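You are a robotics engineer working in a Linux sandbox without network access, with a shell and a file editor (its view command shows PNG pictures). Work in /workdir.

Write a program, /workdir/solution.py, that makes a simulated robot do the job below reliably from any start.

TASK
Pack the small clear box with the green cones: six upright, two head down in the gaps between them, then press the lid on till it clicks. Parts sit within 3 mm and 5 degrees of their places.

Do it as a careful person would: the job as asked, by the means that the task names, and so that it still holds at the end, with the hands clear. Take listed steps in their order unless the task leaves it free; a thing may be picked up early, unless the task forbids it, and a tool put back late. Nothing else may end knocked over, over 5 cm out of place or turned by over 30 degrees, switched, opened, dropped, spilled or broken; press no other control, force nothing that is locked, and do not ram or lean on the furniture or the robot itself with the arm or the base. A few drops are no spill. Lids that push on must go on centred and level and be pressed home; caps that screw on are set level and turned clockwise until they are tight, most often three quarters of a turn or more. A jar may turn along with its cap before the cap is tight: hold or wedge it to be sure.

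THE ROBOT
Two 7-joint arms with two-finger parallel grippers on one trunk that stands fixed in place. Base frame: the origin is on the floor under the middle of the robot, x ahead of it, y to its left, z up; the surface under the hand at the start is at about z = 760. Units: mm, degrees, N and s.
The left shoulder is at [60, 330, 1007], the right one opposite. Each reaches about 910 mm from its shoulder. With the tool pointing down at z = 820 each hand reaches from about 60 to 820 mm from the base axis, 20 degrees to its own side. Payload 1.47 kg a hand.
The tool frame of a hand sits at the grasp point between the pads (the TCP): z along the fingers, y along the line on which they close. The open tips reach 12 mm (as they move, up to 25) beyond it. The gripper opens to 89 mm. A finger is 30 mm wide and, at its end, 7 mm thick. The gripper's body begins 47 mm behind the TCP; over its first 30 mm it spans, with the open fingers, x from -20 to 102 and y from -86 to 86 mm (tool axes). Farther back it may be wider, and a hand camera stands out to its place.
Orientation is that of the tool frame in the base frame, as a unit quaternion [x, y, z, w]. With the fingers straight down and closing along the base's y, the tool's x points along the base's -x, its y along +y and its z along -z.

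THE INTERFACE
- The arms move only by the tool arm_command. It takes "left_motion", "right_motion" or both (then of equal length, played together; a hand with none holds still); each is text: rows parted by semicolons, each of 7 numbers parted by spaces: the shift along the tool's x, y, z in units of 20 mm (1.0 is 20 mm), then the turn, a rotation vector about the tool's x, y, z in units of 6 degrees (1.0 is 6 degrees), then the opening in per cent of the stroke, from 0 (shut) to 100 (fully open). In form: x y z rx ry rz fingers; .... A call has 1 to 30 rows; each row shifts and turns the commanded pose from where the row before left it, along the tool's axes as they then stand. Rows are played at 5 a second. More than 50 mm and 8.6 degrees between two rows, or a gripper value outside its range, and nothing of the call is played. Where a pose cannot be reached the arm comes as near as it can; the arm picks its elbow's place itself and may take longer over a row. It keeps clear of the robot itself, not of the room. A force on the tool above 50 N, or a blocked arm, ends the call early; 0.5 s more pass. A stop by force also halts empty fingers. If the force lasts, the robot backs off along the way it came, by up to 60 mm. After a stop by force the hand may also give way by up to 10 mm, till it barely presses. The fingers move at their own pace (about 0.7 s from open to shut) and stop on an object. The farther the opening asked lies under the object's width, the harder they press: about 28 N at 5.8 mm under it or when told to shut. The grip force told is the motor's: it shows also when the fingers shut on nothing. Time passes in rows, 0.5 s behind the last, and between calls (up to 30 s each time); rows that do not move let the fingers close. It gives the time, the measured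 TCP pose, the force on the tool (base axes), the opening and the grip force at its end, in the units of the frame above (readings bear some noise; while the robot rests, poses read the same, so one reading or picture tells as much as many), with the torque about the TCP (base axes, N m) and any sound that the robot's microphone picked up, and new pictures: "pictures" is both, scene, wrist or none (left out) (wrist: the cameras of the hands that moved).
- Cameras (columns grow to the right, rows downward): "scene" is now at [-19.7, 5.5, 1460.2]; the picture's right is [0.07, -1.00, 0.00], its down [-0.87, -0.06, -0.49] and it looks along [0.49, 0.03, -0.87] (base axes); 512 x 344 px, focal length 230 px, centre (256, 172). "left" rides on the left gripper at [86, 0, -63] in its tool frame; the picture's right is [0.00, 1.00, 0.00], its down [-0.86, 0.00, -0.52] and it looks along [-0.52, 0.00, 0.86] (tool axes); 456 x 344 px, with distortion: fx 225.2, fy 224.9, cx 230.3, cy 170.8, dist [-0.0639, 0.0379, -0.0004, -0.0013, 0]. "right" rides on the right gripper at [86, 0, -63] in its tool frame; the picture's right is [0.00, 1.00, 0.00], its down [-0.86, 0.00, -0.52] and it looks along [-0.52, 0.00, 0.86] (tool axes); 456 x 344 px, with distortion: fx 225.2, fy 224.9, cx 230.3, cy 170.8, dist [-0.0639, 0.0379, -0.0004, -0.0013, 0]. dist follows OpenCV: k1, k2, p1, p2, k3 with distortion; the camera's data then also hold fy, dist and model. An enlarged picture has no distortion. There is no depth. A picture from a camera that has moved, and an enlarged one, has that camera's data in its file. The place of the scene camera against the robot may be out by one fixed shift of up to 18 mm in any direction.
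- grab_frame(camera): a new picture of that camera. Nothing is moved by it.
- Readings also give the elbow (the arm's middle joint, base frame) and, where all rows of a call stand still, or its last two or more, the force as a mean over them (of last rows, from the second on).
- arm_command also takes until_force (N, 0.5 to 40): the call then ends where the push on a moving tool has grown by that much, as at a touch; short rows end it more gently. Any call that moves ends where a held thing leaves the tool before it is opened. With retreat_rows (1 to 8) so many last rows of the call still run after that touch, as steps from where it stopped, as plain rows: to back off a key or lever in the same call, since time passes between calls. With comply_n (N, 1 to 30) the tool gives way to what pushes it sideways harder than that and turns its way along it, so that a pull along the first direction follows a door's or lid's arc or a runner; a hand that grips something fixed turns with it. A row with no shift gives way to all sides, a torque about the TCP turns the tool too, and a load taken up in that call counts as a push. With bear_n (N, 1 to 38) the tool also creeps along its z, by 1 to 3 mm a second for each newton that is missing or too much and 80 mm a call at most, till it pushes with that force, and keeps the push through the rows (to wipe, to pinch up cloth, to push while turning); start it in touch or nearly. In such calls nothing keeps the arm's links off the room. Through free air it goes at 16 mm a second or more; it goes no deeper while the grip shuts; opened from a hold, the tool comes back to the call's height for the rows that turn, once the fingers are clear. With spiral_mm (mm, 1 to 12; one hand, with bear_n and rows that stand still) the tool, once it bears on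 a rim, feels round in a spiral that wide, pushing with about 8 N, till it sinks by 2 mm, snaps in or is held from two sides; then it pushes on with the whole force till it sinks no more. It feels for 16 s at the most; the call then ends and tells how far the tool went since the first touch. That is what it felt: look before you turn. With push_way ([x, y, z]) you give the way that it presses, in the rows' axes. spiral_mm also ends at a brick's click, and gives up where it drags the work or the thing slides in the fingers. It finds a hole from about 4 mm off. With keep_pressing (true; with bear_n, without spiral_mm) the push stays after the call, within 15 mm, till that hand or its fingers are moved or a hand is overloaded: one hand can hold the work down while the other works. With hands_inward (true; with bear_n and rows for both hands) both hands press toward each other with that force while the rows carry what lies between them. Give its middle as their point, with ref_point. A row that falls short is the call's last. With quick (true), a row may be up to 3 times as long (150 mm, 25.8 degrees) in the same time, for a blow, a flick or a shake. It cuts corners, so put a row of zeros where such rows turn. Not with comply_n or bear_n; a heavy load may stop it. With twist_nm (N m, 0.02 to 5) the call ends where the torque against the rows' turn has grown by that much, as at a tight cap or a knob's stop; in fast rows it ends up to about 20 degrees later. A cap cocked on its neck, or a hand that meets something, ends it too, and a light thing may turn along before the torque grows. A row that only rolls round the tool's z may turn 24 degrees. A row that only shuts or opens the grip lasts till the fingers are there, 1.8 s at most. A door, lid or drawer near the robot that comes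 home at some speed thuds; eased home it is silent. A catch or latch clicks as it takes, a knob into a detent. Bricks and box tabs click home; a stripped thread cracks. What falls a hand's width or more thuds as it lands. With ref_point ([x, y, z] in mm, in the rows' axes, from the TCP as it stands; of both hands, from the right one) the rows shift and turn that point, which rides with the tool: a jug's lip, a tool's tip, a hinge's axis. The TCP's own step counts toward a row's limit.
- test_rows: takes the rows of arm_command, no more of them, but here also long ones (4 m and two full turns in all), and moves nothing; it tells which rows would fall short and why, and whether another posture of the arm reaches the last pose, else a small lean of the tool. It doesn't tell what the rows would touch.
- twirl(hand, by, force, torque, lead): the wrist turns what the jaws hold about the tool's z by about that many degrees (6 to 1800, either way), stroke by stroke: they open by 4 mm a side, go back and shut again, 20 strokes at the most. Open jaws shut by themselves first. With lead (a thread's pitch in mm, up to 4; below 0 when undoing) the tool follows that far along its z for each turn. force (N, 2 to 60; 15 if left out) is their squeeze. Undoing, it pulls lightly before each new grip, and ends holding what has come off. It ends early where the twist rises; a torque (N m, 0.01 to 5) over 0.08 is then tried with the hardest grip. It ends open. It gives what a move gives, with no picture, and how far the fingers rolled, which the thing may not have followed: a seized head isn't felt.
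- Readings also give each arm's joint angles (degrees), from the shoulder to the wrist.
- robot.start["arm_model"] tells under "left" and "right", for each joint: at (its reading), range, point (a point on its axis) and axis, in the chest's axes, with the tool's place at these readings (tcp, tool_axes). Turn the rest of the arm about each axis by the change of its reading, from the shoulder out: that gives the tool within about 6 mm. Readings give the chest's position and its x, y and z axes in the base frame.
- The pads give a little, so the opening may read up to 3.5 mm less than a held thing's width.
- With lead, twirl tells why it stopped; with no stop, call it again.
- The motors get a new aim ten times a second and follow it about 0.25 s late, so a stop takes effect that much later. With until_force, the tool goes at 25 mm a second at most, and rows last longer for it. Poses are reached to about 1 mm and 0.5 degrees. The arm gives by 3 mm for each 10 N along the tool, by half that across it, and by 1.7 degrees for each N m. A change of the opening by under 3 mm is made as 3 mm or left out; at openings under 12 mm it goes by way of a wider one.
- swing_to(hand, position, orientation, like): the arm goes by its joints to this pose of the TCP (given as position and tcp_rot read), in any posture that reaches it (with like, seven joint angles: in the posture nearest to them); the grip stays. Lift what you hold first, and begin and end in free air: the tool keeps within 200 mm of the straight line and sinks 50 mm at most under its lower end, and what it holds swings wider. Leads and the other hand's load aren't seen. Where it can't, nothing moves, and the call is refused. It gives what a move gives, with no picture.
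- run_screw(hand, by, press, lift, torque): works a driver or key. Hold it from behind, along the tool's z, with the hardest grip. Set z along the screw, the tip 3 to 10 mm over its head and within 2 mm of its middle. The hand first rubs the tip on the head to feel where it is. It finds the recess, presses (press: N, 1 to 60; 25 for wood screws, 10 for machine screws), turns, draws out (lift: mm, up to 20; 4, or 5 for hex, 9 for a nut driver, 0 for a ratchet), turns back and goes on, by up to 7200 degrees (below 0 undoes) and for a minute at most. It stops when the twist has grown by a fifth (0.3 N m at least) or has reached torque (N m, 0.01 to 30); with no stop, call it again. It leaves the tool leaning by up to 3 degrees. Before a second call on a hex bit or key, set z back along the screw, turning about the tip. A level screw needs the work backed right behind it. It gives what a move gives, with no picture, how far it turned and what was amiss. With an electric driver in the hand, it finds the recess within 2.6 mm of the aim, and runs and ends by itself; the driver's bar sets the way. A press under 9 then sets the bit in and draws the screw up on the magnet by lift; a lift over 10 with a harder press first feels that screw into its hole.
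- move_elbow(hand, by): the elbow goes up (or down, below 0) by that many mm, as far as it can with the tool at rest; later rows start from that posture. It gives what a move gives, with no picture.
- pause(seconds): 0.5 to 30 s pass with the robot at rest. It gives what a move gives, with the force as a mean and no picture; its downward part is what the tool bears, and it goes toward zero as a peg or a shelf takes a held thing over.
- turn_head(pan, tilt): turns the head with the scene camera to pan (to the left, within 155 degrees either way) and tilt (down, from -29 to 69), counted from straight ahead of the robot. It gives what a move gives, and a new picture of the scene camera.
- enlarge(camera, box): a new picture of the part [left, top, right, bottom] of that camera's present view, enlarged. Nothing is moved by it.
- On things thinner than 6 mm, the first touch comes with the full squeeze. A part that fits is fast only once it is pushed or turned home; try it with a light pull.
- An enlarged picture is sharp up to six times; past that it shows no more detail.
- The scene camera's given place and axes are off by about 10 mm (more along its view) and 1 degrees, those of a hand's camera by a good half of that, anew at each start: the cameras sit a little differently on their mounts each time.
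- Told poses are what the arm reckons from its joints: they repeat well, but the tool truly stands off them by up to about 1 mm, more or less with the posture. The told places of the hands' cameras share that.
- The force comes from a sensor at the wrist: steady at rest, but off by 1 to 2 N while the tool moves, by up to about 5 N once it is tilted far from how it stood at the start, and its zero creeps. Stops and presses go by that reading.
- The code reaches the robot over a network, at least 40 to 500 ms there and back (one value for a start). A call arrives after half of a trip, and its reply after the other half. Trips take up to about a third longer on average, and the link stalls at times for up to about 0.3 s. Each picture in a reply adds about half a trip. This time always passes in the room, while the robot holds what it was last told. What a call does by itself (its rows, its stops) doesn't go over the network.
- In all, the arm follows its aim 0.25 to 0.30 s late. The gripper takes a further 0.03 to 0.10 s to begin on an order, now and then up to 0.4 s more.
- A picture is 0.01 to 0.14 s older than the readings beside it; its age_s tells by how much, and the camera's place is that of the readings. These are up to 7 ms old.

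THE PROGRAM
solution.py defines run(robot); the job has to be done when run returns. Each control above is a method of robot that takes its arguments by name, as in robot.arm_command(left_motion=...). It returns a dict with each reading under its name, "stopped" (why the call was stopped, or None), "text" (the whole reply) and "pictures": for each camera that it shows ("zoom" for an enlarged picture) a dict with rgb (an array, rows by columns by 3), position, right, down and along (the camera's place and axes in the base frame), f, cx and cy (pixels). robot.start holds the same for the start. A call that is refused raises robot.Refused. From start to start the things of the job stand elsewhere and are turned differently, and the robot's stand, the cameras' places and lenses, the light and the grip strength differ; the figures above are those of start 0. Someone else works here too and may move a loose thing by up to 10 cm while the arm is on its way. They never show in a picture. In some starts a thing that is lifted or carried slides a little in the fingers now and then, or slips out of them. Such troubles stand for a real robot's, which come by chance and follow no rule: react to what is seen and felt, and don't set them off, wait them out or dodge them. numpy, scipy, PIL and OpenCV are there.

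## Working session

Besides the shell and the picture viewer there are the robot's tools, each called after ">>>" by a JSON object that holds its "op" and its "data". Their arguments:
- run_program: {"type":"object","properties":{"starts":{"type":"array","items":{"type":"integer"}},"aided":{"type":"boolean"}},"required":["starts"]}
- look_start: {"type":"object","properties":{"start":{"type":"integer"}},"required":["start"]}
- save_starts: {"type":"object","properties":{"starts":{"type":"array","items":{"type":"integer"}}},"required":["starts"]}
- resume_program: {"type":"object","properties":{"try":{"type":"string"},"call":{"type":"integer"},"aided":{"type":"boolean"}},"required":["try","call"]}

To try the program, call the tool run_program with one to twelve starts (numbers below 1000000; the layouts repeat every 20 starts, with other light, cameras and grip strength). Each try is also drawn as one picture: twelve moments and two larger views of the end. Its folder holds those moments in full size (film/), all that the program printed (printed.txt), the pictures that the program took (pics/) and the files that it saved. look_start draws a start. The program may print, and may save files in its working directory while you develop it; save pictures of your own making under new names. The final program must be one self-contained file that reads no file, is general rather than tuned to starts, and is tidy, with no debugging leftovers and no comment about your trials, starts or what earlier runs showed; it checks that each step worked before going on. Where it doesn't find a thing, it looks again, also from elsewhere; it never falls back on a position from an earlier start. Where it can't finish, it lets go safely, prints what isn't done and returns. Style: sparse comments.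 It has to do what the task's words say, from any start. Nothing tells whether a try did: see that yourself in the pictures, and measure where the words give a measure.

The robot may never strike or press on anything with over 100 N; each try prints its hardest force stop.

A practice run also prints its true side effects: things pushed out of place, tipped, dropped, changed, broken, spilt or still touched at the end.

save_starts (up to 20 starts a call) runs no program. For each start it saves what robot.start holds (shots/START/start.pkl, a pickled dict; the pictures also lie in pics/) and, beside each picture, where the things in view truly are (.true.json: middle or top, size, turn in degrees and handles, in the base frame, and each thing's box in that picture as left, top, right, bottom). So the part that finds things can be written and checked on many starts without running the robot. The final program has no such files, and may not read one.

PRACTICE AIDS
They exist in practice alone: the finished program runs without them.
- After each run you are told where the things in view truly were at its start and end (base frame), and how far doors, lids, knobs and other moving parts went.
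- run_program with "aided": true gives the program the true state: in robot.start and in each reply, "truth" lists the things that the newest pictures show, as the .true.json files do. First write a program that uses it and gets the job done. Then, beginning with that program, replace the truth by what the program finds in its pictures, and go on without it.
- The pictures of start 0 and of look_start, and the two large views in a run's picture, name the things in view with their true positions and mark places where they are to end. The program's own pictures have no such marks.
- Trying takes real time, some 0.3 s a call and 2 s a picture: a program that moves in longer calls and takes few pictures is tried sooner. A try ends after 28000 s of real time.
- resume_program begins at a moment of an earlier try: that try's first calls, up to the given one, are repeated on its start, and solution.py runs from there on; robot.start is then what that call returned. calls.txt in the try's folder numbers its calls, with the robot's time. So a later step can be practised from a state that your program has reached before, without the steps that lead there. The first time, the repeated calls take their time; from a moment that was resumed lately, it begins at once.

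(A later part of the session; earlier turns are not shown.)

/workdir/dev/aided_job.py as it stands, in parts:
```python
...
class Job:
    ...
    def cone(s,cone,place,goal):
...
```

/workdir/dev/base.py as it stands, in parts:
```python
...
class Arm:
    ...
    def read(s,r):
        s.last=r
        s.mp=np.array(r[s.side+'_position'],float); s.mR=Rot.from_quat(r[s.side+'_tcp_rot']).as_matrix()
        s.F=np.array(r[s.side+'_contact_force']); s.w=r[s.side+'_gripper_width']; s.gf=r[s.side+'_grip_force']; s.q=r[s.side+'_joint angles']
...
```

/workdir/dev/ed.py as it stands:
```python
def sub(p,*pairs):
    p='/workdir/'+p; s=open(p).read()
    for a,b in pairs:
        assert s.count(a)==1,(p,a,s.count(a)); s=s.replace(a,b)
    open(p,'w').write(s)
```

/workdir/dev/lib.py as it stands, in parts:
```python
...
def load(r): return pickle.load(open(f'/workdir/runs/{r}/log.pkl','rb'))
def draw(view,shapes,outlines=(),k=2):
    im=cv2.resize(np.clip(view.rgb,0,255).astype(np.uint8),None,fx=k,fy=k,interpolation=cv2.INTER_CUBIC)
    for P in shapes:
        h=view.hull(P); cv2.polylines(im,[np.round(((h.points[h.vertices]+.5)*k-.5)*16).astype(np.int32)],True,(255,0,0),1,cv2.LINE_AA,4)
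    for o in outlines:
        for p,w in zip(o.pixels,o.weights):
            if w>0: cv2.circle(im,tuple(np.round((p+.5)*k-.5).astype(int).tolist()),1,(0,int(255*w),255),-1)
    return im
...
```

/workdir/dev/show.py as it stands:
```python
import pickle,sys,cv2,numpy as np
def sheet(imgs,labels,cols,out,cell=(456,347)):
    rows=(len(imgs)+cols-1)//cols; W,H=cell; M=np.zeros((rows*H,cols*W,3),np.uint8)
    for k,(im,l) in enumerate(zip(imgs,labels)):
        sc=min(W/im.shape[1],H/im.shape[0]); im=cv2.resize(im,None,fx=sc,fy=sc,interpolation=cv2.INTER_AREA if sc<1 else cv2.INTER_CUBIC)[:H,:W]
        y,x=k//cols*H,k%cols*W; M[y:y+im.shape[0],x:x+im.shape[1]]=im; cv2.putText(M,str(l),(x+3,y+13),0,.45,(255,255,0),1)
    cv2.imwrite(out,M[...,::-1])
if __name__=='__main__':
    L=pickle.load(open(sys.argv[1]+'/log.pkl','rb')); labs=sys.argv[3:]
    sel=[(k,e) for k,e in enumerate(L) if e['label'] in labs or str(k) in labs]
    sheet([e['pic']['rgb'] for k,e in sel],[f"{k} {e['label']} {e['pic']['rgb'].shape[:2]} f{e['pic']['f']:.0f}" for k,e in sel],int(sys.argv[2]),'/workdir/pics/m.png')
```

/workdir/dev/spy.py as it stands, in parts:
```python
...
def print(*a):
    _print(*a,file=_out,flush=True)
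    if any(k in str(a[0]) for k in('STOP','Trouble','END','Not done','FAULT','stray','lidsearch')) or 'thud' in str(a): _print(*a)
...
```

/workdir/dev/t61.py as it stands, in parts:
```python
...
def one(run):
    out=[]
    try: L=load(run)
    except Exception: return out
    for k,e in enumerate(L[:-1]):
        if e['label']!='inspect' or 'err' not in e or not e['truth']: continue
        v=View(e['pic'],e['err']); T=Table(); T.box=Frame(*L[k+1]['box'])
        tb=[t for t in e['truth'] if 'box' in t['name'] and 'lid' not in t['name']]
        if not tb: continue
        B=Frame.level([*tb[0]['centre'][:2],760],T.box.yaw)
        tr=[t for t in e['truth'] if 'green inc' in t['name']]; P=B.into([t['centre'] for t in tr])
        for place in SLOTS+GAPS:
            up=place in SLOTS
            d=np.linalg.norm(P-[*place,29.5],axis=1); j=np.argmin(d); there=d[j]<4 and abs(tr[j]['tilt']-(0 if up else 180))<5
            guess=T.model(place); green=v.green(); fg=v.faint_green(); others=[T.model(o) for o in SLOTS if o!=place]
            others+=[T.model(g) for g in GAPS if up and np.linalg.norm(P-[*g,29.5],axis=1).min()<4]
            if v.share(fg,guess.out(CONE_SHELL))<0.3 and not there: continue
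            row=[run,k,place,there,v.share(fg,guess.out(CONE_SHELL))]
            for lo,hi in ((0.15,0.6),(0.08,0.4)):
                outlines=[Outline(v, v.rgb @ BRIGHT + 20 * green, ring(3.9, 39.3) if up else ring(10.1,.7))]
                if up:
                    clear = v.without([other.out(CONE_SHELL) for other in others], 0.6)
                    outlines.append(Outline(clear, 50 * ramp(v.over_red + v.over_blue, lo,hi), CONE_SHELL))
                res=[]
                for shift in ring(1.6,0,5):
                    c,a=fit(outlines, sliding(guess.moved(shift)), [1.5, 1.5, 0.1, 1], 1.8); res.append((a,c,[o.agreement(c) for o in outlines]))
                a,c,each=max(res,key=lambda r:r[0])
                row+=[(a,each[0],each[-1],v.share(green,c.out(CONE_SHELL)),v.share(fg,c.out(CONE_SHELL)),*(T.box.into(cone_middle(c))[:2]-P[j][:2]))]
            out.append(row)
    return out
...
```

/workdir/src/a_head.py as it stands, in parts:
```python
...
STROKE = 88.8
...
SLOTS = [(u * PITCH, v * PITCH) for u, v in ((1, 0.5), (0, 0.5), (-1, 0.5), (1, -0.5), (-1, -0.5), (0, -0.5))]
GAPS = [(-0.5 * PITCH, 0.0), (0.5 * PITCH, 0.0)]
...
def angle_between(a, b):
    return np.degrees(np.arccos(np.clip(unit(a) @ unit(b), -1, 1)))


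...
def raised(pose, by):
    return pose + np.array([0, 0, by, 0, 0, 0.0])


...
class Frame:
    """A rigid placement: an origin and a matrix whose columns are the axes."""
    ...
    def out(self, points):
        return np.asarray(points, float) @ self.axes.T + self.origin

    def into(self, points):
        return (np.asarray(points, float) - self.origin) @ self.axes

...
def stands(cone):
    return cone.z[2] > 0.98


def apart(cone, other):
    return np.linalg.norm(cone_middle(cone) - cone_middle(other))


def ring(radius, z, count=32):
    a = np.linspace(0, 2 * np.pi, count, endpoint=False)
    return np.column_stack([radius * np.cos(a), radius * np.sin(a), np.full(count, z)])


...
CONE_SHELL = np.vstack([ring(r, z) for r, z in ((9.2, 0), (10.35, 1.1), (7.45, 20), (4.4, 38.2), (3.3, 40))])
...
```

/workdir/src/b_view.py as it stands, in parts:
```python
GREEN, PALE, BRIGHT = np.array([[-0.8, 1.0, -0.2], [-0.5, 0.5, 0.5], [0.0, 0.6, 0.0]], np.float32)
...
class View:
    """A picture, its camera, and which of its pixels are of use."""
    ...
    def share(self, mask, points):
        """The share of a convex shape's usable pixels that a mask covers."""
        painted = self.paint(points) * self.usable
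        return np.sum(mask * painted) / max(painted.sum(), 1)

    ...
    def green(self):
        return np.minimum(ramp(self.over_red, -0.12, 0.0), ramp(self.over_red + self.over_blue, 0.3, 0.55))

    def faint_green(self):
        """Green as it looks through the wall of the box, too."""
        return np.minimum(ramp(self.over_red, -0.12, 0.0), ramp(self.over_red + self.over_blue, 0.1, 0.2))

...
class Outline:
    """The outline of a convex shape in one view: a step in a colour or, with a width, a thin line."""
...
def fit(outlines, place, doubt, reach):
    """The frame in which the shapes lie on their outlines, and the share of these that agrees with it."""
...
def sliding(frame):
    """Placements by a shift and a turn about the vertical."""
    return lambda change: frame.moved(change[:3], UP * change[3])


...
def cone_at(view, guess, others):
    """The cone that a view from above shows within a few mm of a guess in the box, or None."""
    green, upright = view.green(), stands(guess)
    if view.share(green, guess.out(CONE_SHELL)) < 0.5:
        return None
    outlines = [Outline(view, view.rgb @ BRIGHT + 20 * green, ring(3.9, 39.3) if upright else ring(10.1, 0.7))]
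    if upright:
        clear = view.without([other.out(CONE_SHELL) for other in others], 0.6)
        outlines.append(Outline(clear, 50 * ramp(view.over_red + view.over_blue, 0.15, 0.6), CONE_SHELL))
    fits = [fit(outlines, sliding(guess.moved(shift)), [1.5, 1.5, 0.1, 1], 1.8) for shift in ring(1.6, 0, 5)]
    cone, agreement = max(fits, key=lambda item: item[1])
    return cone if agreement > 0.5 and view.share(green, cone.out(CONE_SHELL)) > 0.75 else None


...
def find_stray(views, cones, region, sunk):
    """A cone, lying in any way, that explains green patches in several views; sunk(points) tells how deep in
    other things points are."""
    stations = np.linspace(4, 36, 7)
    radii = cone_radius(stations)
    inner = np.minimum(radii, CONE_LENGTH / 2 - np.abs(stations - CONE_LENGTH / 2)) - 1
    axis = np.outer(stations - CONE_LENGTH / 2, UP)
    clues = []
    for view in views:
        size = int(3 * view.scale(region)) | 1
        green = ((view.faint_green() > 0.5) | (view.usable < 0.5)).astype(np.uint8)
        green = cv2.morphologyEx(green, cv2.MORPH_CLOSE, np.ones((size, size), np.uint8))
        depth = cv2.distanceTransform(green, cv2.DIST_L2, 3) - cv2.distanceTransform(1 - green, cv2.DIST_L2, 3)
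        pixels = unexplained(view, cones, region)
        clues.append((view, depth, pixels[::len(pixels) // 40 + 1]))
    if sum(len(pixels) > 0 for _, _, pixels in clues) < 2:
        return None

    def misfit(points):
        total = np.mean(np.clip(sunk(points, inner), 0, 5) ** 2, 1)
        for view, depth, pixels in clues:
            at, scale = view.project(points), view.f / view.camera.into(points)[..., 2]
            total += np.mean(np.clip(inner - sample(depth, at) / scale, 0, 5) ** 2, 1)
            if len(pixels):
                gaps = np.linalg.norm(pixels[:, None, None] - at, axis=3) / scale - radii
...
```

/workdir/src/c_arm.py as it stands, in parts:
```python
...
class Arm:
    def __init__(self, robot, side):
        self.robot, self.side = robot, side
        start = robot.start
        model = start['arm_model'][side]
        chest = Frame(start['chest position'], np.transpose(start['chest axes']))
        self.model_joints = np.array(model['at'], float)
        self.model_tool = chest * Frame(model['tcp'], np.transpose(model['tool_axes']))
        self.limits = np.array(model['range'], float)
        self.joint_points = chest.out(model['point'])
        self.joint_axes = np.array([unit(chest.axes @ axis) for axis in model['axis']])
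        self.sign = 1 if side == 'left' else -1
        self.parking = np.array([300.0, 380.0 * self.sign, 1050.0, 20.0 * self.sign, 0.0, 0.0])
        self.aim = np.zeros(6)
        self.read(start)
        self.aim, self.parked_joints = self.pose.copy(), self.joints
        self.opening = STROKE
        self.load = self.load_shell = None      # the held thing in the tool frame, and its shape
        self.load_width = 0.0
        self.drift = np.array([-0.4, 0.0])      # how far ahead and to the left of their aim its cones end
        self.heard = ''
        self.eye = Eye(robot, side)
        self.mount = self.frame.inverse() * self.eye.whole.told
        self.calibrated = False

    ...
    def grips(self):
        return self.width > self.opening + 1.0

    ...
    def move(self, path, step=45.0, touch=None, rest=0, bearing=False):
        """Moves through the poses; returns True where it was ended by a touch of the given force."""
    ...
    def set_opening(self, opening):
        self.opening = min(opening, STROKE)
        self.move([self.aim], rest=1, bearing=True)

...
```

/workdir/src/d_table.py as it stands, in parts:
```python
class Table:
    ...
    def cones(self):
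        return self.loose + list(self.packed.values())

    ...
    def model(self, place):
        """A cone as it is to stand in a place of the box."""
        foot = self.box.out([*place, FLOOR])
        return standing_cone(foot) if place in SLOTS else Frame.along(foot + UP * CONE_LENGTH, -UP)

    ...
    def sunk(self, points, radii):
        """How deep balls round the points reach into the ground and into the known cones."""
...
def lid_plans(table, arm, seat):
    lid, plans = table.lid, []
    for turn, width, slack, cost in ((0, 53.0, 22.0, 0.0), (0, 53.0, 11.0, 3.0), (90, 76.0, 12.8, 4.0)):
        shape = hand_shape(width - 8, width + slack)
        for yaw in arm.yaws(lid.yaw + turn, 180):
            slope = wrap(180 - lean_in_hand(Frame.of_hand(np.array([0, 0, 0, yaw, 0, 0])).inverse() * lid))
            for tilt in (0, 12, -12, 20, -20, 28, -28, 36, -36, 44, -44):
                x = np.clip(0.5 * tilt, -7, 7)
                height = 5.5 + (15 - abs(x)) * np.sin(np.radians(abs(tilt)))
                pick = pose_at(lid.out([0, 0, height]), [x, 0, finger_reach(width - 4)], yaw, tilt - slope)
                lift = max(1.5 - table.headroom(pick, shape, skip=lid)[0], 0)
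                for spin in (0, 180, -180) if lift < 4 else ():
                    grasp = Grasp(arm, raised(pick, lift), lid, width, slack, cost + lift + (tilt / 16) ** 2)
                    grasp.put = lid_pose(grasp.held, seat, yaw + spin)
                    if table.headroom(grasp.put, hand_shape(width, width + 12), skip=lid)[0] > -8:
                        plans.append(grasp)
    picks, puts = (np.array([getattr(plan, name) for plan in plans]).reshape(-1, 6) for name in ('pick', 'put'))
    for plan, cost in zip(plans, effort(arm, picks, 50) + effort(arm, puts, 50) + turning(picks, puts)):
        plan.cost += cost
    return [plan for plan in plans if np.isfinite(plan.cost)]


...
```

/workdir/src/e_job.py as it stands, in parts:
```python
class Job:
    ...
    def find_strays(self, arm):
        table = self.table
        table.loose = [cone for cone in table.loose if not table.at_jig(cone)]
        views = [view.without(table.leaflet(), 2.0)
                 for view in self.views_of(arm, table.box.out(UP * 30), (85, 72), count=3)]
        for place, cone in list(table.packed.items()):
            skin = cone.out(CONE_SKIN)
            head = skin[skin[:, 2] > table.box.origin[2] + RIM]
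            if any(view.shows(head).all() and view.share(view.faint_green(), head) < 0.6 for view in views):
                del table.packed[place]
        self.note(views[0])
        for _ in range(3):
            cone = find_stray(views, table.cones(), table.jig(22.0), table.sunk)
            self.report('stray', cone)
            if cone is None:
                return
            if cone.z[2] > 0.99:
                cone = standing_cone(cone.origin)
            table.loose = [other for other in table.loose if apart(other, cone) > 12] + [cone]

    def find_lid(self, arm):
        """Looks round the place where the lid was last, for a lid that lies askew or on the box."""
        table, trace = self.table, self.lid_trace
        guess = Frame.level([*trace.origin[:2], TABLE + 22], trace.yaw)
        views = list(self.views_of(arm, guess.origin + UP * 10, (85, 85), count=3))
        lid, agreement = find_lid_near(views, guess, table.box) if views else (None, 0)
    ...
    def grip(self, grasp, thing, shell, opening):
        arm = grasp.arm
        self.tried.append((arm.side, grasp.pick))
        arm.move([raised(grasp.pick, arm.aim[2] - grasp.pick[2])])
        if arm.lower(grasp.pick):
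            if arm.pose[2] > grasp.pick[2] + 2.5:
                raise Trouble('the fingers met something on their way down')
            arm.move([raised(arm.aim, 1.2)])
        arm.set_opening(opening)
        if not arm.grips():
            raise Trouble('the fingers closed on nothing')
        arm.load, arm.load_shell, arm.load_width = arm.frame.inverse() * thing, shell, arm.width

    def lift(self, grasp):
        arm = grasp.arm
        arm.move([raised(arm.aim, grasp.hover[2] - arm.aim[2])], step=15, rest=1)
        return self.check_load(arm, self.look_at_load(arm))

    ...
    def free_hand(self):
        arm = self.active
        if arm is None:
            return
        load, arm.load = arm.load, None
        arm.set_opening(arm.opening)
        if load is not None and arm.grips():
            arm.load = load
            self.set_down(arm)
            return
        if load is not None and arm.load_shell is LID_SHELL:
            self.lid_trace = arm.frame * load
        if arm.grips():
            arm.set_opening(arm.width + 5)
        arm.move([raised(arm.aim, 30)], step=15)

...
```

```bash
cd /workdir && python - <<'P'
import pickle,numpy as np
np.set_printoptions(precision=2,suppress=True,linewidth=200)
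R=pickle.load(open('/tmp/t61.pkl','rb'))
for up in (1,0):
    S=[r for r in R if (r[2][1]!=0)==up]
    T=[r for r in S if r[3]]; F=[r for r in S if not r[3]]
    print('up',up,len(T),len(F),'guess share',np.percentile([r[4] for r in T],[0,2,50]))
    for m in (5,6):
        A=np.array([r[m] for r in T]); print(' min',A.min(0),'\n  2%',np.percentile(A,2,0),'\n 50%',np.median(A,0),'sd',A[:,5:].std(0))
    for r in sorted(F,key=lambda r:-r[6][4])[:14]: print('  F',r[:3],'%.2f'%r[4],np.array(r[5]),np.array(r[6]))
    for r in sorted(T,key=lambda r:r[6][0])[:5]: print('  T',r[:3],'%.2f'%r[4],np.array(r[5]),np.array(r[6]))
P
```

```text
up 1 605 3 guess share [0.84 0.87 0.94]
 min [ 0.2   0.03  0.38  0.75  0.91 -1.38 -1.09] 
  2% [ 0.58  0.58  0.48  0.82  0.94 -0.89 -0.84] 
 50% [0.86 0.89 0.82 0.89 0.97 0.13 0.24] sd [0.49 0.51]
 min [ 0.21  0.03  0.38  0.75  0.92 -1.31 -1.1 ] 
  2% [ 0.73  0.56  0.69  0.82  0.94 -0.95 -0.86] 
 50% [0.91 0.88 0.95 0.89 0.97 0.1  0.22] sd [0.49 0.5 ]
  F ['022_start17', 50, (-23.0, 11.5)] 0.86 [ 0.49  0.22  0.77  0.94  1.   -9.72 -6.13] [  0.49   0.26   0.71   0.93   0.99 -10.    -6.3 ]
  F ['022_start17', 57, (-23.0, 11.5)] 0.84 [ 0.39  0.    0.77  0.95  1.   -9.23 -6.08] [ 0.39  0.03  0.75  0.93  0.99 -9.56 -6.26]
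  F ['022_start17', 64, (-23.0, 11.5)] 0.74 [0.91 0.84 0.97 0.89 0.98 0.06 0.82] [0.94 0.88 1.   0.89 0.98 0.04 0.82]
  T ['015_start11', 51, (0.0, -11.5)] 0.99 [ 0.2   0.03  0.38  0.97  1.   -0.62  1.18] [ 0.21  0.03  0.38  0.96  0.99 -0.49  0.91]
  T ['022_start19', 79, (-23.0, -11.5)] 0.92 [ 0.47  0.29  0.64  0.86  0.94 -0.69 -0.61] [ 0.56  0.43  0.68  0.87  0.94 -0.63 -0.13]
  T ['022_start19', 79, (-23.0, 11.5)] 0.91 [ 0.53  0.36  0.69  0.86  0.94 -1.28 -0.19] [ 0.58  0.37  0.79  0.86  0.94 -1.28 -0.2 ]
  T ['022_start19', 79, (0.0, -11.5)] 0.93 [ 0.53  0.59  0.46  0.83  0.91 -1.09  0.28] [ 0.62  0.57  0.66  0.83  0.92 -0.79 -0.09]
  T ['015_start11', 51, (-23.0, -11.5)] 0.96 [0.57 0.54 0.61 0.89 0.98 0.12 0.73] [0.62 0.55 0.7  0.88 0.98 0.02 0.65]
up 0 47 180 guess share [0.96 0.96 0.99]
 min [ 0.88  0.88  0.88  0.89  0.99 -0.87 -0.97] 
  2% [ 0.9   0.9   0.9   0.89  1.   -0.73 -0.92] 
 50% [ 0.99  0.99  0.99  0.97  1.    0.01 -0.15] sd [0.46 0.49]
 min [ 0.88  0.88  0.88  0.89  0.99 -0.87 -0.97] 
  2% [ 0.9   0.9   0.9   0.89  1.   -0.73 -0.92] 
 50% [ 0.99  0.99  0.99  0.97  1.    0.01 -0.15] sd [0.46 0.49]
  F ['015_start11', 51, (-11.5, 0.0)] 0.74 [  0.24   0.24   0.24   0.61   0.71 -15.18  -9.92] [  0.24   0.24   0.24   0.61   0.71 -15.18  -9.92]
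  F ['015_start14', 31, (-11.5, 0.0)] 0.64 [ 0.09  0.09  0.09  0.6   0.69  7.43 -8.24] [ 0.09  0.09  0.09  0.6   0.69  7.43 -8.24]
  F ['015_start16', 31, (-11.5, 0.0)] 0.65 [ 0.18  0.18  0.18  0.62  0.68  9.11 -6.49] [ 0.18  0.18  0.18  0.62  0.68  9.11 -6.49]
  F ['015_start12', 35, (-11.5, 0.0)] 0.66 [  0.18   0.18   0.18   0.61   0.66 -14.14  10.09] [  0.18   0.18   0.18   0.61   0.66 -14.14  10.09]
  F ['015_start14', 41, (11.5, 0.0)] 0.65 [  0.24   0.24   0.24   0.61   0.66  13.02 -11.56] [  0.24   0.24   0.24   0.61   0.66  13.02 -11.56]
  F ['022_start23', 44, (-11.5, 0.0)] 0.58 [ 0.07  0.07  0.07  0.6   0.65 10.65 -7.35] [ 0.07  0.07  0.07  0.6   0.65 10.65 -7.35]
  F ['015_start12', 31, (-11.5, 0.0)] 0.61 [ 0.05  0.05  0.05  0.59  0.65 11.68 12.28] [ 0.05  0.05  0.05  0.59  0.65 11.68 12.28]
  F ['020_start11', 39, (11.5, 0.0)] 0.64 [  0.06   0.06   0.06   0.58   0.65  -9.28 -10.57] [  0.06   0.06   0.06   0.58   0.65  -9.28 -10.57]
  F ['020_start7', 39, (11.5, 0.0)] 0.65 [ 0.12  0.12  0.12  0.59  0.65 -7.59 10.89] [ 0.12  0.12  0.12  0.59  0.65 -7.59 10.89]
  F ['015_start15', 31, (11.5, 0.0)] 0.53 [ 0.14  0.14  0.14  0.59  0.64 12.94 -7.79] [ 0.14  0.14  0.14  0.59  0.64 12.94 -7.79]
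  F ['015_start6', 43, (11.5, 0.0)] 0.65 [ 0.23  0.23  0.23  0.59  0.64 12.87 10.92] [ 0.23  0.23  0.23  0.59  0.64 12.87 10.92]
  F ['015_start16', 39, (-11.5, 0.0)] 0.64 [  0.17   0.17   0.17   0.58   0.64   8.22 -10.34] [  0.17   0.17   0.17   0.58   0.64   8.22 -10.34]
  F ['015_start11', 51, (11.5, 0.0)] 0.61 [ 0.17  0.17  0.17  0.59  0.64 11.45 -7.81] [ 0.17  0.17  0.17  0.59  0.64 11.45 -7.81]
  F ['015_start6', 39, (11.5, 0.0)] 0.65 [ 0.23  0.23  0.23  0.59  0.64 12.88 11.03] [ 0.23  0.23  0.23  0.59  0.64 12.88 11.03]
  T ['022_start19', 133, (11.5, 0.0)] 1.00 [ 0.88  0.88  0.88  0.95  1.   -0.72  0.07] [ 0.88  0.88  0.88  0.95  1.   -0.72  0.07]
  T ['022_start19', 133, (-11.5, 0.0)] 1.00 [ 0.9   0.9   0.9   0.97  1.   -0.44 -0.57] [ 0.9   0.9   0.9   0.97  1.   -0.44 -0.57]
  T ['022_start19', 125, (-11.5, 0.0)] 1.00 [ 0.91  0.91  0.91  0.95  1.   -0.53 -0.52] [ 0.91  0.91  0.91  0.95  1.   -0.53 -0.52]
  T ['020_start4', 55, (11.5, 0.0)] 0.99 [ 0.92  0.92  0.92  0.98  1.   -0.13  0.26] [ 0.92  0.92  0.92  0.98  1.   -0.13  0.26]
  T ['015_start16', 47, (11.5, 0.0)] 0.97 [ 0.93  0.93  0.93  0.98  1.   -0.03  0.12] [ 0.93  0.93  0.93  0.98  1.   -0.03  0.12]
```

```bash
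cd /workdir && python - <<'P'
import sys; sys.path.insert(0,'dev')
from ed import sub
s=open('dev/t61.py').read()
s=s.replace("for lo,hi in ((0.15,0.6),(0.08,0.4)):","for gain,lo,hi in ((60,0.08,0.4),(90,0.08,0.4)):").replace("v.rgb @ BRIGHT + 20 * green","gain*np.log(v.rgb[...,1]+8) + 20 * green")
open('dev/t61.py','w').write(s)
open('dev/t61b.py','w').write('''
import pickle,numpy as np
np.set_printoptions(precision=2,suppress=True,linewidth=200)
R=pickle.load(open('/tmp/t61.pkl','rb'))
for up in (1,0):
    S=[r for r in R if (r[2][1]!=0)==up]
    T=[r for r in S if r[3]]; F=[r for r in S if not r[3]]
    print('up',up,len(T),len(F),'guess share',np.percentile([r[4] for r in T],[0,2,50]))
    for m in (5,6):
        A=np.array([r[m] for r in T]); print(' min',A.min(0),'\\n  2%',np.percentile(A,2,0),'\\n 50%',np.median(A,0),'sd',A[:,5:].std(0))
    for r in sorted(F,key=lambda r:-r[6][0])[:3]: print('  F',r[:3],'%.2f'%r[4],np.array(r[5]),np.array(r[6]))
    for r in sorted(T,key=lambda r:r[6][0])[:3]: print('  T',r[:3],'%.2f'%r[4],np.array(r[5]),np.array(r[6]))
''')
P
time OMP_NUM_THREADS=1 python dev/t61.py '015*' '016*' '018*' '020*' '022_start17' '022_start19' '022_start23'; python dev/t61b.py
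```

```text
835
up 1 605 3 guess share [0.84 0.87 0.94]
 min [ 0.21  0.03  0.38  0.75  0.92 -1.35 -1.14] 
  2% [ 0.66  0.49  0.71  0.82  0.94 -1.02 -0.87] 
 50% [0.87 0.79 0.96 0.88 0.97 0.06 0.22] sd [0.51 0.52]
 min [ 0.23  0.07  0.38  0.75  0.92 -1.38 -1.05] 
  2% [ 0.68  0.56  0.7   0.82  0.94 -0.96 -0.85] 
 50% [0.9  0.85 0.95 0.88 0.97 0.08 0.22] sd [0.5 0.5]
  F ['022_start17', 64, (-23.0, 11.5)] 0.74 [0.88 0.76 1.   0.89 0.98 0.   0.83] [0.93 0.85 1.   0.89 0.98 0.04 0.84]
  F ['022_start17', 50, (-23.0, 11.5)] 0.86 [ 0.48  0.26  0.71  0.93  0.99 -9.99 -6.3 ] [ 0.5   0.28  0.72  0.93  0.99 -9.96 -6.3 ]
  F ['022_start17', 57, (-23.0, 11.5)] 0.84 [ 0.39  0.04  0.74  0.93  0.99 -9.54 -6.28] [ 0.45  0.15  0.74  0.94  0.99 -9.47 -6.29]
  T ['015_start11', 51, (0.0, -11.5)] 0.99 [ 0.21  0.03  0.38  0.95  0.99 -0.5   0.87] [ 0.23  0.07  0.38  0.95  0.99 -0.48  0.9 ]
  T ['022_start19', 79, (0.0, -11.5)] 0.93 [ 0.54  0.53  0.55  0.83  0.92 -0.91  0.05] [ 0.55  0.56  0.54  0.83  0.92 -0.91  0.16]
  T ['022_start19', 79, (-23.0, -11.5)] 0.92 [ 0.53  0.33  0.72  0.86  0.94 -0.83 -0.5 ] [ 0.58  0.45  0.72  0.86  0.94 -0.8  -0.48]
up 0 47 180 guess share [0.96 0.96 0.99]
 min [ 0.72  0.72  0.72  0.89  0.99 -0.92 -0.95] 
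  2% [ 0.75  0.75  0.75  0.89  1.   -0.73 -0.93] 
 50% [ 0.92  0.92  0.92  0.97  1.    0.09 -0.18] sd [0.47 0.48]
 min [ 0.72  0.72  0.72  0.89  0.99 -0.91 -0.95] 
  2% [ 0.79  0.79  0.79  0.89  1.   -0.66 -0.93] 
 50% [ 0.93  0.93  0.93  0.97  1.    0.08 -0.15] sd [0.46 0.48]
  F ['020_start11', 43, (11.5, 0.0)] 0.63 [  0.38   0.38   0.38   0.56   0.63 -11.6   -9.84] [  0.43   0.43   0.43   0.56   0.63 -11.68  -9.99]
  F ['015_start15', 43, (11.5, 0.0)] 0.59 [ 0.27  0.27  0.27  0.57  0.63 11.29 -7.88] [ 0.33  0.33  0.33  0.57  0.63 11.33 -7.91]
  F ['015_start5', 44, (11.5, 0.0)] 0.32 [ 0.27  0.27  0.27  0.27  0.3  13.97 11.15] [ 0.31  0.31  0.31  0.27  0.3  13.96 11.19]
  T ['022_start19', 133, (11.5, 0.0)] 1.00 [ 0.72  0.72  0.72  0.95  1.   -0.71  0.08] [ 0.72  0.72  0.72  0.95  1.   -0.64  0.01]
  T ['020_start11', 47, (-11.5, 0.0)] 0.99 [ 0.84  0.84  0.84  0.95  1.   -0.3  -0.56] [ 0.79  0.79  0.79  0.95  1.   -0.31 -0.51]
  T ['022_start19', 133, (-11.5, 0.0)] 1.00 [ 0.75  0.75  0.75  0.97  1.   -0.33 -0.52] [ 0.8   0.8   0.8   0.97  1.   -0.3  -0.53]
real	1m35.139s
user	3m2.653s
sys	0m1.780s
```

```bash
cd /workdir && python - <<'P'
import sys; sys.path.insert(0,'dev')
from ed import sub
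sub('src/b_view.py',
("""    green, upright = view.green(), stands(guess)
    if view.share(green, guess.out(CONE_SHELL)) < 0.5:
        return None
    outlines = [Outline(view, view.rgb @ BRIGHT + 20 * green, ring(3.9, 39.3) if upright else ring(10.1, 0.7))]
""","""    green, upright = view.faint_green(), stands(guess)
    if view.share(green, guess.out(CONE_SHELL)) < 0.55:
        return None
    outlines = [Outline(view, view.rgb @ BRIGHT + 20 * view.green(), ring(3.9, 39.3) if upright else ring(10.1, 0.7))]
"""),
("view.over_blue, 0.15, 0.6), CONE_SHELL","view.over_blue, 0.08, 0.4), CONE_SHELL"),
("agreement > 0.5 and view.share(green, cone.out(CONE_SHELL)) > 0.75","agreement > 0.52 and view.share(green, cone.out(CONE_SHELL)) > 0.85"),
("    if sum(len(pixels) > 0 for _, _, pixels in clues) < 2:\n","    if not len(clues[0][2]) and sum(len(pixels) > 0 for _, _, pixels in clues) < 2:\n"),
("""explains green patches in several views; sunk(points) tells how deep in
    other things points are.""","""explains green patches in several views, the first one from above;
    sunk(points) tells how deep in other things points are."""))
sub('src/e_job.py',
("""            table.loose = [other for other in table.loose if apart(other, cone) > 12] + [cone]
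""","""            table.loose = [other for other in table.loose if apart(other, cone) > 12]
            place = min(SLOTS + GAPS, key=lambda place: apart(cone, table.model(place)))
            if apart(cone, table.model(place)) < 2.5 and angle_between(cone.z, table.model(place).z) < 6:
                table.packed[place] = cone
            else:
                table.loose.append(cone)
"""),
("""        if arm.grips():
            arm.set_opening(arm.width + 5)
        arm.move""","""        if arm.opening < arm.spread:
            arm.set_opening(arm.spread)
        arm.move"""),
("""        arm.set_opening(opening)
        if not arm.grips():
""","""        arm.spread = arm.opening
        arm.set_opening(opening)
        if not arm.grips():
"""),
("""        arm.move([raised(arm.aim, grasp.hover[2] - arm.aim[2])], step=15, rest=1)
""","""        arm.spread = 0.0
        arm.move([raised(arm.aim, grasp.hover[2] - arm.aim[2])], step=15, rest=1)
"""))
sub('src/c_arm.py',
("        self.opening = STROKE\n","        self.opening = STROKE\n        self.spread = 0.0                       # during a grip, the opening from before it\n"),
("return self.width > self.opening + 1.0","return self.width > 3 and self.squeeze > 2.5"))
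sub('src/d_table.py',("height = 5.5 + (15","height = 7.5 + (15"))
P
python dev/t53.py '02*'; cat runs/023_start19/printed.txt | cut -c1-200; python - <<'P'
import sys; sys.path.insert(0,'/workdir/dev')
from lib import *
ims=[];labs=[]
for run in ('022_start19','020_start11'):
    L=load(run); ks=[k for k,e in enumerate(L) if e['label']=='inspect'][-1:]+[k for k,e in enumerate(L) if e['label']=='check_seat']
    for k in ks: ims.append(L[k]['pic']['rgb']); labs.append(run+' %d'%k)
sheet(ims,labs,3,'/workdir/pics/m.png',(640,500))
P
```

```text
020_start11 mine [ 0.1  0.5 -0.7 -0.3] | [ 0.7  1.0 -0.3  0.3]  s [-0.7 -0.4] | [-1.7 -1.0 -0.3  0.3]  s [ 0.1 -0.9] | [-1.6 -0.8 -0.2  0.5]  s [ 0.1 -1.1]
020_start4 mine [ 0.3  1.5 -1.4  0.5] | [-0.1  1.6 -0.9  0.7]  s [ 0.2 -0.1] | [-0.1  1.6 -0.9  0.7]  s [ 0.2 -0.1] | [ 0.7  2.3 -1.3  0.5]  s [-0.6 -0.8]
020_start5 mine [-1.2 -1.0 -0.4 -1.9] | [-0.9 -0.3 -0.1 -1.6]  s [ 1.1  0.9] | [-0.8 -0.7 -0.0 -1.9]  s [ 1.0  1.2] | [-1.7 -1.0 -1.0 -2.2]  s [ 2.2  0.6]
020_start7 mine [-0.5  1.0 -1.1  0.2] | [-0.8  1.5 -0.8  0.6]  s [-0.5  0.0] | [-0.4  1.5 -0.4  0.6]  s [ 0.2  0.0] | [-0.4  0.5 -0.4 -0.4]  s [ 0.2  0.0]
022_start17 mine [-1.2 -0.3  1.9 -1.7] | [-1.3 -0.9  1.8 -1.3]  s [-0.7  0.8] | [-1.3 -1.1  1.8 -1.5]  s [-0.7  1.0] | [-1.3 -0.4  1.8 -1.8]  s [-0.7  0.3]
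022_start18 mine [-1.7 -0.7  2.1 -0.7] | [-1.4 -0.7  2.6 -0.2]  s [-0.6  0.1]
022_start19 mine [ 0.9  0.1  0.1 -0.1] | [ 0.9  0.6  0.5 -0.3]  s [ 0.3  0.4] | [ 0.5  2.7  0.7  0.7]  s [ 0.3  0.4] | [ 0.5  2.7  0.5 -0.3]  s [-0.9 -0.3]
022_start23 mine [-0.7 -0.8  0.1 -1.0] | [-0.4 -0.9 -0.3 -0.8]  s [ 0.1 -0.0] | [ 0.5 -2.1  0.6 -2.0]  s [ 1.0 -1.0] | [ 0.4 -2.6  0.6 -1.5]  s [ 1.1 -0.5]
s [531.5  33.5 830.2] [-0.6  0.2  0.1] 52.5 inc[529, 44, 790]-58/180 inc[534, 22, 790]62/180  cl[532, 34, 812]-76/1 cle[531, 34, 783]-76/0
0 [531.4  33.5 828.6] [-0.3  0.   0. ] 52.5 inc[529, 44, 790]-58/180 inc[534, 22, 790]62/180  cl[532, 34, 811]-76/1 cle[531, 34, 783]-76/0
1 [531.4  33.5 828.8] [-0.3 -0.1  0.1] 52.5 inc[529, 44, 790]-58/180 inc[534, 22, 790]62/180  cl[532, 34, 811]-76/1 cle[531, 34, 783]-76/0
2 [531.3  33.9 827.6] [-0.3 -0.4 -0.1] 52.5 inc[529, 44, 790]-58/180 inc[534, 22, 790]62/180  cl[532, 34, 810]-76/1 cle[531, 34, 783]-76/0
3 [531.4  33.7 826.7] [-0.4  0.1  0.3] 52.5 inc[529, 44, 790]-58/180 inc[534, 22, 790]62/180  cl[532, 34, 809]-76/1 cle[531, 34, 783]-76/0
4 [531.3  33.8 825.6] [-0.5  0.   0.3] 52.5 inc[529, 44, 790]-58/180 inc[534, 22, 790]62/180  cl[532, 34, 808]-76/1 cle[531, 34, 783]-76/0
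5 [531.4  33.6 824.6] [-0.6  0.1  0.2] 52.5 inc[529, 44, 790]-58/179 inc[535, 23, 790]62/180  cl[532, 34, 807]-76/1 cle[531, 34, 783]-76/0
6 [531.4  33.7 823.4] [-0.9 -0.1  0.1] 52.5 inc[530, 45, 790]-58/180 inc[535, 23, 790]62/180  cl[532, 34, 806]-76/1 cle[531, 34, 783]-76/0
7 [531.5  33.7 822.9] [-0.4 -0.3  0.8] 52.5 inc[530, 45, 790]-58/180 inc[535, 23, 790]62/180  cl[532, 34, 805]-76/1 cle[531, 34, 783]-76/0
8 [531.7  33.6 822.5] [-0.5  0.   2.5] 52.5 inc[530, 45, 790]-58/180 inc[535, 23, 790]62/180  cl[532, 34, 805]-76/1 cle[531, 34, 783]-76/0
9 [531.8  33.3 822.4] [-1.   0.3  4.1] 52.5 inc[530, 44, 790]-58/180 inc[535, 23, 790]62/180  cl[532, 34, 804]-76/1 cle[532, 34, 783]-76/0
48 [531.6  33.4 822.8] [-0.3 -0.1  0.6] 52.5 inc[530, 44, 790]-58/180 inc[535, 23, 790]62/180  cl[532, 34, 805]-76/1 cle[531, 34, 783]-76/0
52 [531.5  33.5 822.6] [-0.1 -0.3 -0.1] 52.5 inc[530, 44, 790]-58/180 inc[535, 23, 790]62/180  cl[532, 34, 805]-76/0 cle[531, 34, 783]-76/0
56 [531.5  33.5 822.6] [-0.1  0.1  0.2] 56.4 inc[530, 44, 790]-58/180 inc[535, 23, 790]62/180  cl[532, 34, 805]-76/0 cle[531, 34, 783]-76/0
60 [531.5  33.5 822.6] [-0.2 -0.2  0.2] 60.4 inc[530, 44, 790]-58/180 inc[535, 23, 790]62/180  cl[532, 34, 805]-76/0 cle[531, 34, 783]-76/0
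65 [531.5  33.5 822.6] [-0.3 -0.1 -0.1] 65.3 inc[530, 44, 790]-58/180 inc[535, 23, 790]62/180  cl[532, 34, 805]-76/0 cle[531, 34, 783]-76/0
```

View /workdir/pics/m.png

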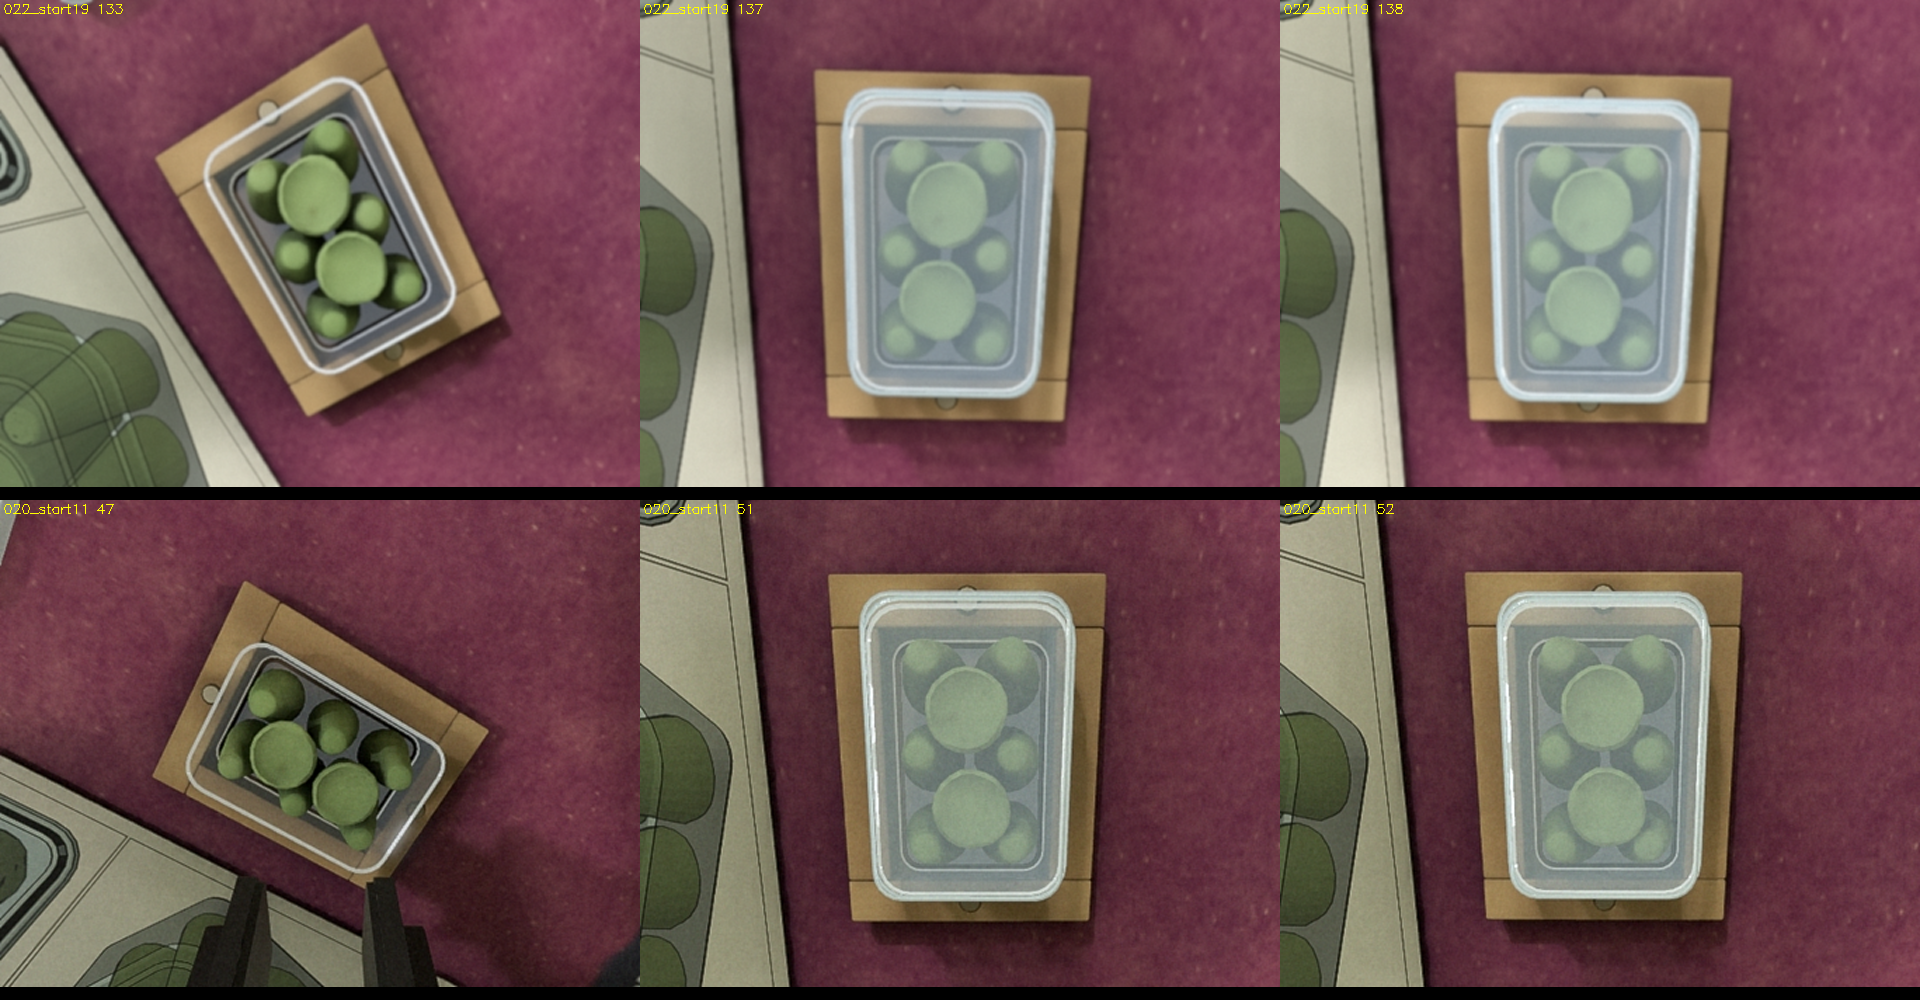

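```bash
cd /workdir && sed -n 474,487p runs/022_start19/calls.txt | cut -c1-260; cat runs/023_start19/calls.txt | head -3 | cut -c1-200; cat > dev/probe5.py <<'P'
import numpy as np, pickle
def run(robot):
    np.set_printoptions(precision=1,suppress=True,linewidth=200); log=[]
    def show(r,t):
        z=robot.enlarge(camera='left',box=[150,110,310,270]); log.append((t,z['pictures']['zoom'],z['truth'],r['left_position'],r['left_contact_force']))
    show(robot.start,'s')
    show(robot.pause(seconds=20),'p')
    g=100*43/88.8
    for k in range(14):
        r=robot.arm_command(left_motion=f'0 0 0.05 0 0 0 {g}; 0 0 0 0 0 0 {g}'); show(r,k)
        if k==6: show(robot.pause(seconds=10),'p')
        if r['left_contact_force'][2]>4: break
    show(robot.pause(seconds=10),'p')
    g=100*65/88.8; r=robot.arm_command(left_motion=f'0 0 0 0 0 0 {g}; 0 0 0 0 0 0 {g}'); show(r,'open')
    show(robot.pause(seconds=20),'p')
    pickle.dump(log,open('probe.pkl','wb'))
P
cp dev/probe5.py solution.py
```

```text
474 708.2 s arm_command
475 709.6 s arm_command
476 709.7 s enlarge
477 712.6 s arm_command
478 712.7 s enlarge
479 713.6 s arm_command
480 714.6 s arm_command
481 716.6 s arm_command
482 717.8 s arm_command
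483 719.2 s arm_command
484 719.8 s test_rows
485 721.8 s arm_command
486 721.9 s enlarge
487 722.3 s test_rows
1 1.8 s arm_command
2 3.2 s swing_to
3 6.0 s arm_command
```

>>> {"op": "resume_program", "data": {"try": "022_start19", "call": 480, "aided": true}}

```text
start 19: the program ran to its end; ended at 791 s after 31 calls; force stops 0; side effects: none; picture: runs/024_start19/film.png
truly, at the start (base frame, mm): green incense cone middle [409.0, 82.0, 780.0], turned 121.0 degrees; green incense cone middle [357.0, 172.0, 780.0], turned 141.0 degrees; green incense cone middle [459.0, 134.0, 780.0], turned 164.0 degrees; green incense cone middle [412.0, 143.0, 780.0], turned -169.0 degrees; green incense cone middle [440.0, 47.0, 780.0], turned -89.0 degrees; green incense cone middle [500.0, 177.0, 780.0], turned -60.0 degrees; green incense cone middle [440.0, -107.0, 767.0], turned 112.0 degrees; green incense cone middle [494.0, -103.0, 767.0], turned 92.0 degrees; raised clear lid middle [580.0, -103.0, 770.0], turned -78.0 degrees; small clear box middle [531.0, 34.0, 783.0], turned -76.0 degrees; packing leaflet middle [689.0, 73.0, 893.0], turned -76.0 degrees
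truly, at the end (base frame, mm): green incense cone middle [538.0, 58.0, 790.0], turned 121.0 degrees; green incense cone middle [515.0, 53.0, 790.0], turned 140.0 degrees; green incense cone middle [544.0, 36.0, 790.0], turned -121.0 degrees; green incense cone middle [526.0, 9.0, 790.0], turned -139.0 degrees; green incense cone middle [547.0, 14.0, 790.0], turned -88.0 degrees; green incense cone middle [530.0, 44.0, 790.0], turned -58.0 degrees; green incense cone middle [535.0, 23.0, 790.0], turned 62.0 degrees; green incense cone middle [521.0, 31.0, 790.0], turned -76.0 degrees; raised clear lid middle [532.0, 33.0, 805.0], turned -76.0 degrees; small clear box middle [531.0, 33.0, 783.0], turned -76.0 degrees; packing leaflet middle [689.0, 73.0, 893.0], turned -76.0 degrees
```

```bash
cd /workdir && cat > dev/t62.py <<'P'
import sys; sys.path.insert(0,'/workdir/dev')
from lib import *
P=pickle.load(open(f'/workdir/runs/{sys.argv[1]}/probe.pkl','rb')); e=load(sys.argv[2])[-3]; ims=[];labs=[]
box=Frame(*e['box']); cones={p:Frame(*c) for p,c in e['packed'].items()}
for t,pic,tr,pos,f in P:
    v=View(pic,e['err']); out=[]; sh=[]
    for p in GAPS+SLOTS:
        shell=ring(10.1,.7) if p in GAPS else ring(3.9,39.3)
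        o=Outline(v,2*(v.rgb@BRIGHT)+2*(v.rgb@GREEN),shell); c,a=fit([o],sliding(cones[p]),[1.5,1.5,.05,1],2.5); out.append(box.into(c.origin)[:2]-box.into(cones[p].origin)[:2]); sh.append(c.out(shell))
    out=np.array(out)
    print(t,np.array(pos),np.array(f),out[0],out[1],np.median(out[2:],0))
    ims.append(draw(v,sh)); labs.append(str(t))
sheet(ims[::3],labs[::3],3,'/workdir/pics/m.png',(500,500))
P
python dev/t62.py 024_start19 022_start19
```

```text
s [531.5  33.5 830.2] [-0.6  0.2  0.1] [-0.8  -1.97] [-0.57 -1.92] [-0.44 -1.8 ]
p [531.4  33.6 829.9] [-0.3  0.1 -0.1] [-0.95 -1.91] [-0.63 -1.88] [-0.55 -1.69]
0 [531.6  33.6 828.6] [-0.4 -0.3 -0.1] [-1.47 -1.99] [-1.05 -1.92] [-0.76 -1.77]
1 [531.6  33.5 827.7] [-0.4 -0.2  0.3] [-1.24 -1.75] [-0.99 -1.72] [-0.96 -1.63]
2 [531.6  33.6 826.9] [-0.3  0.   0.1] [-1.42 -1.96] [-1.   -1.88] [-0.88 -1.73]
3 [531.4  33.8 825.5] [-0.3  0.   0.1] [-1.37 -1.83] [-1.01 -1.76] [-0.91 -1.68]
4 [531.3  33.6 824.5] [-0.8 -0.5  0. ] [-1.2  -1.29] [-1.13 -0.45] [-0.56 -1.18]
5 [531.4  33.5 823.6] [-0.8 -0.3  0.2] [-1.53 -0.69] [-1.21 -0.61] [-0.61 -0.82]
6 [531.4  33.5 823.8] [-0.6  0.   0.3] [-1.59 -0.68] [-1.28 -0.64] [-0.63 -0.87]
p [531.4  33.5 823.7] [-0.6 -0.3  0.2] [-1.64 -0.67] [-1.27 -0.62] [-0.79 -0.91]
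7 [531.7  33.3 822.5] [-0.8 -0.1  2.1] [-1.68 -0.65] [-1.44 -0.57] [-0.86 -0.92]
8 [531.7  33.2 822.4] [-1.   0.   2.6] [-1.57 -0.7 ] [-1.25 -0.61] [-0.7 -0.9]
9 [531.7  33.  822.3] [-1.7  0.2  4.3] [-1.32 -0.67] [-1.06 -0.59] [-0.46 -0.84]
p [531.8  32.9 822.3] [-1.5 -0.1  4.3] [-1.17 -0.63] [-0.88 -0.58] [-0.37 -0.83]
open [531.6  32.9 822.6] [-0.6  0.   0.3] [-1.41 -0.92] [-1.19 -0.86] [-0.64 -1.19]
p [531.6  32.9 822.6] [-0.7 -0.3  0.1] [-1.43 -0.92] [-1.21 -0.79] [-0.65 -1.1 ]
```

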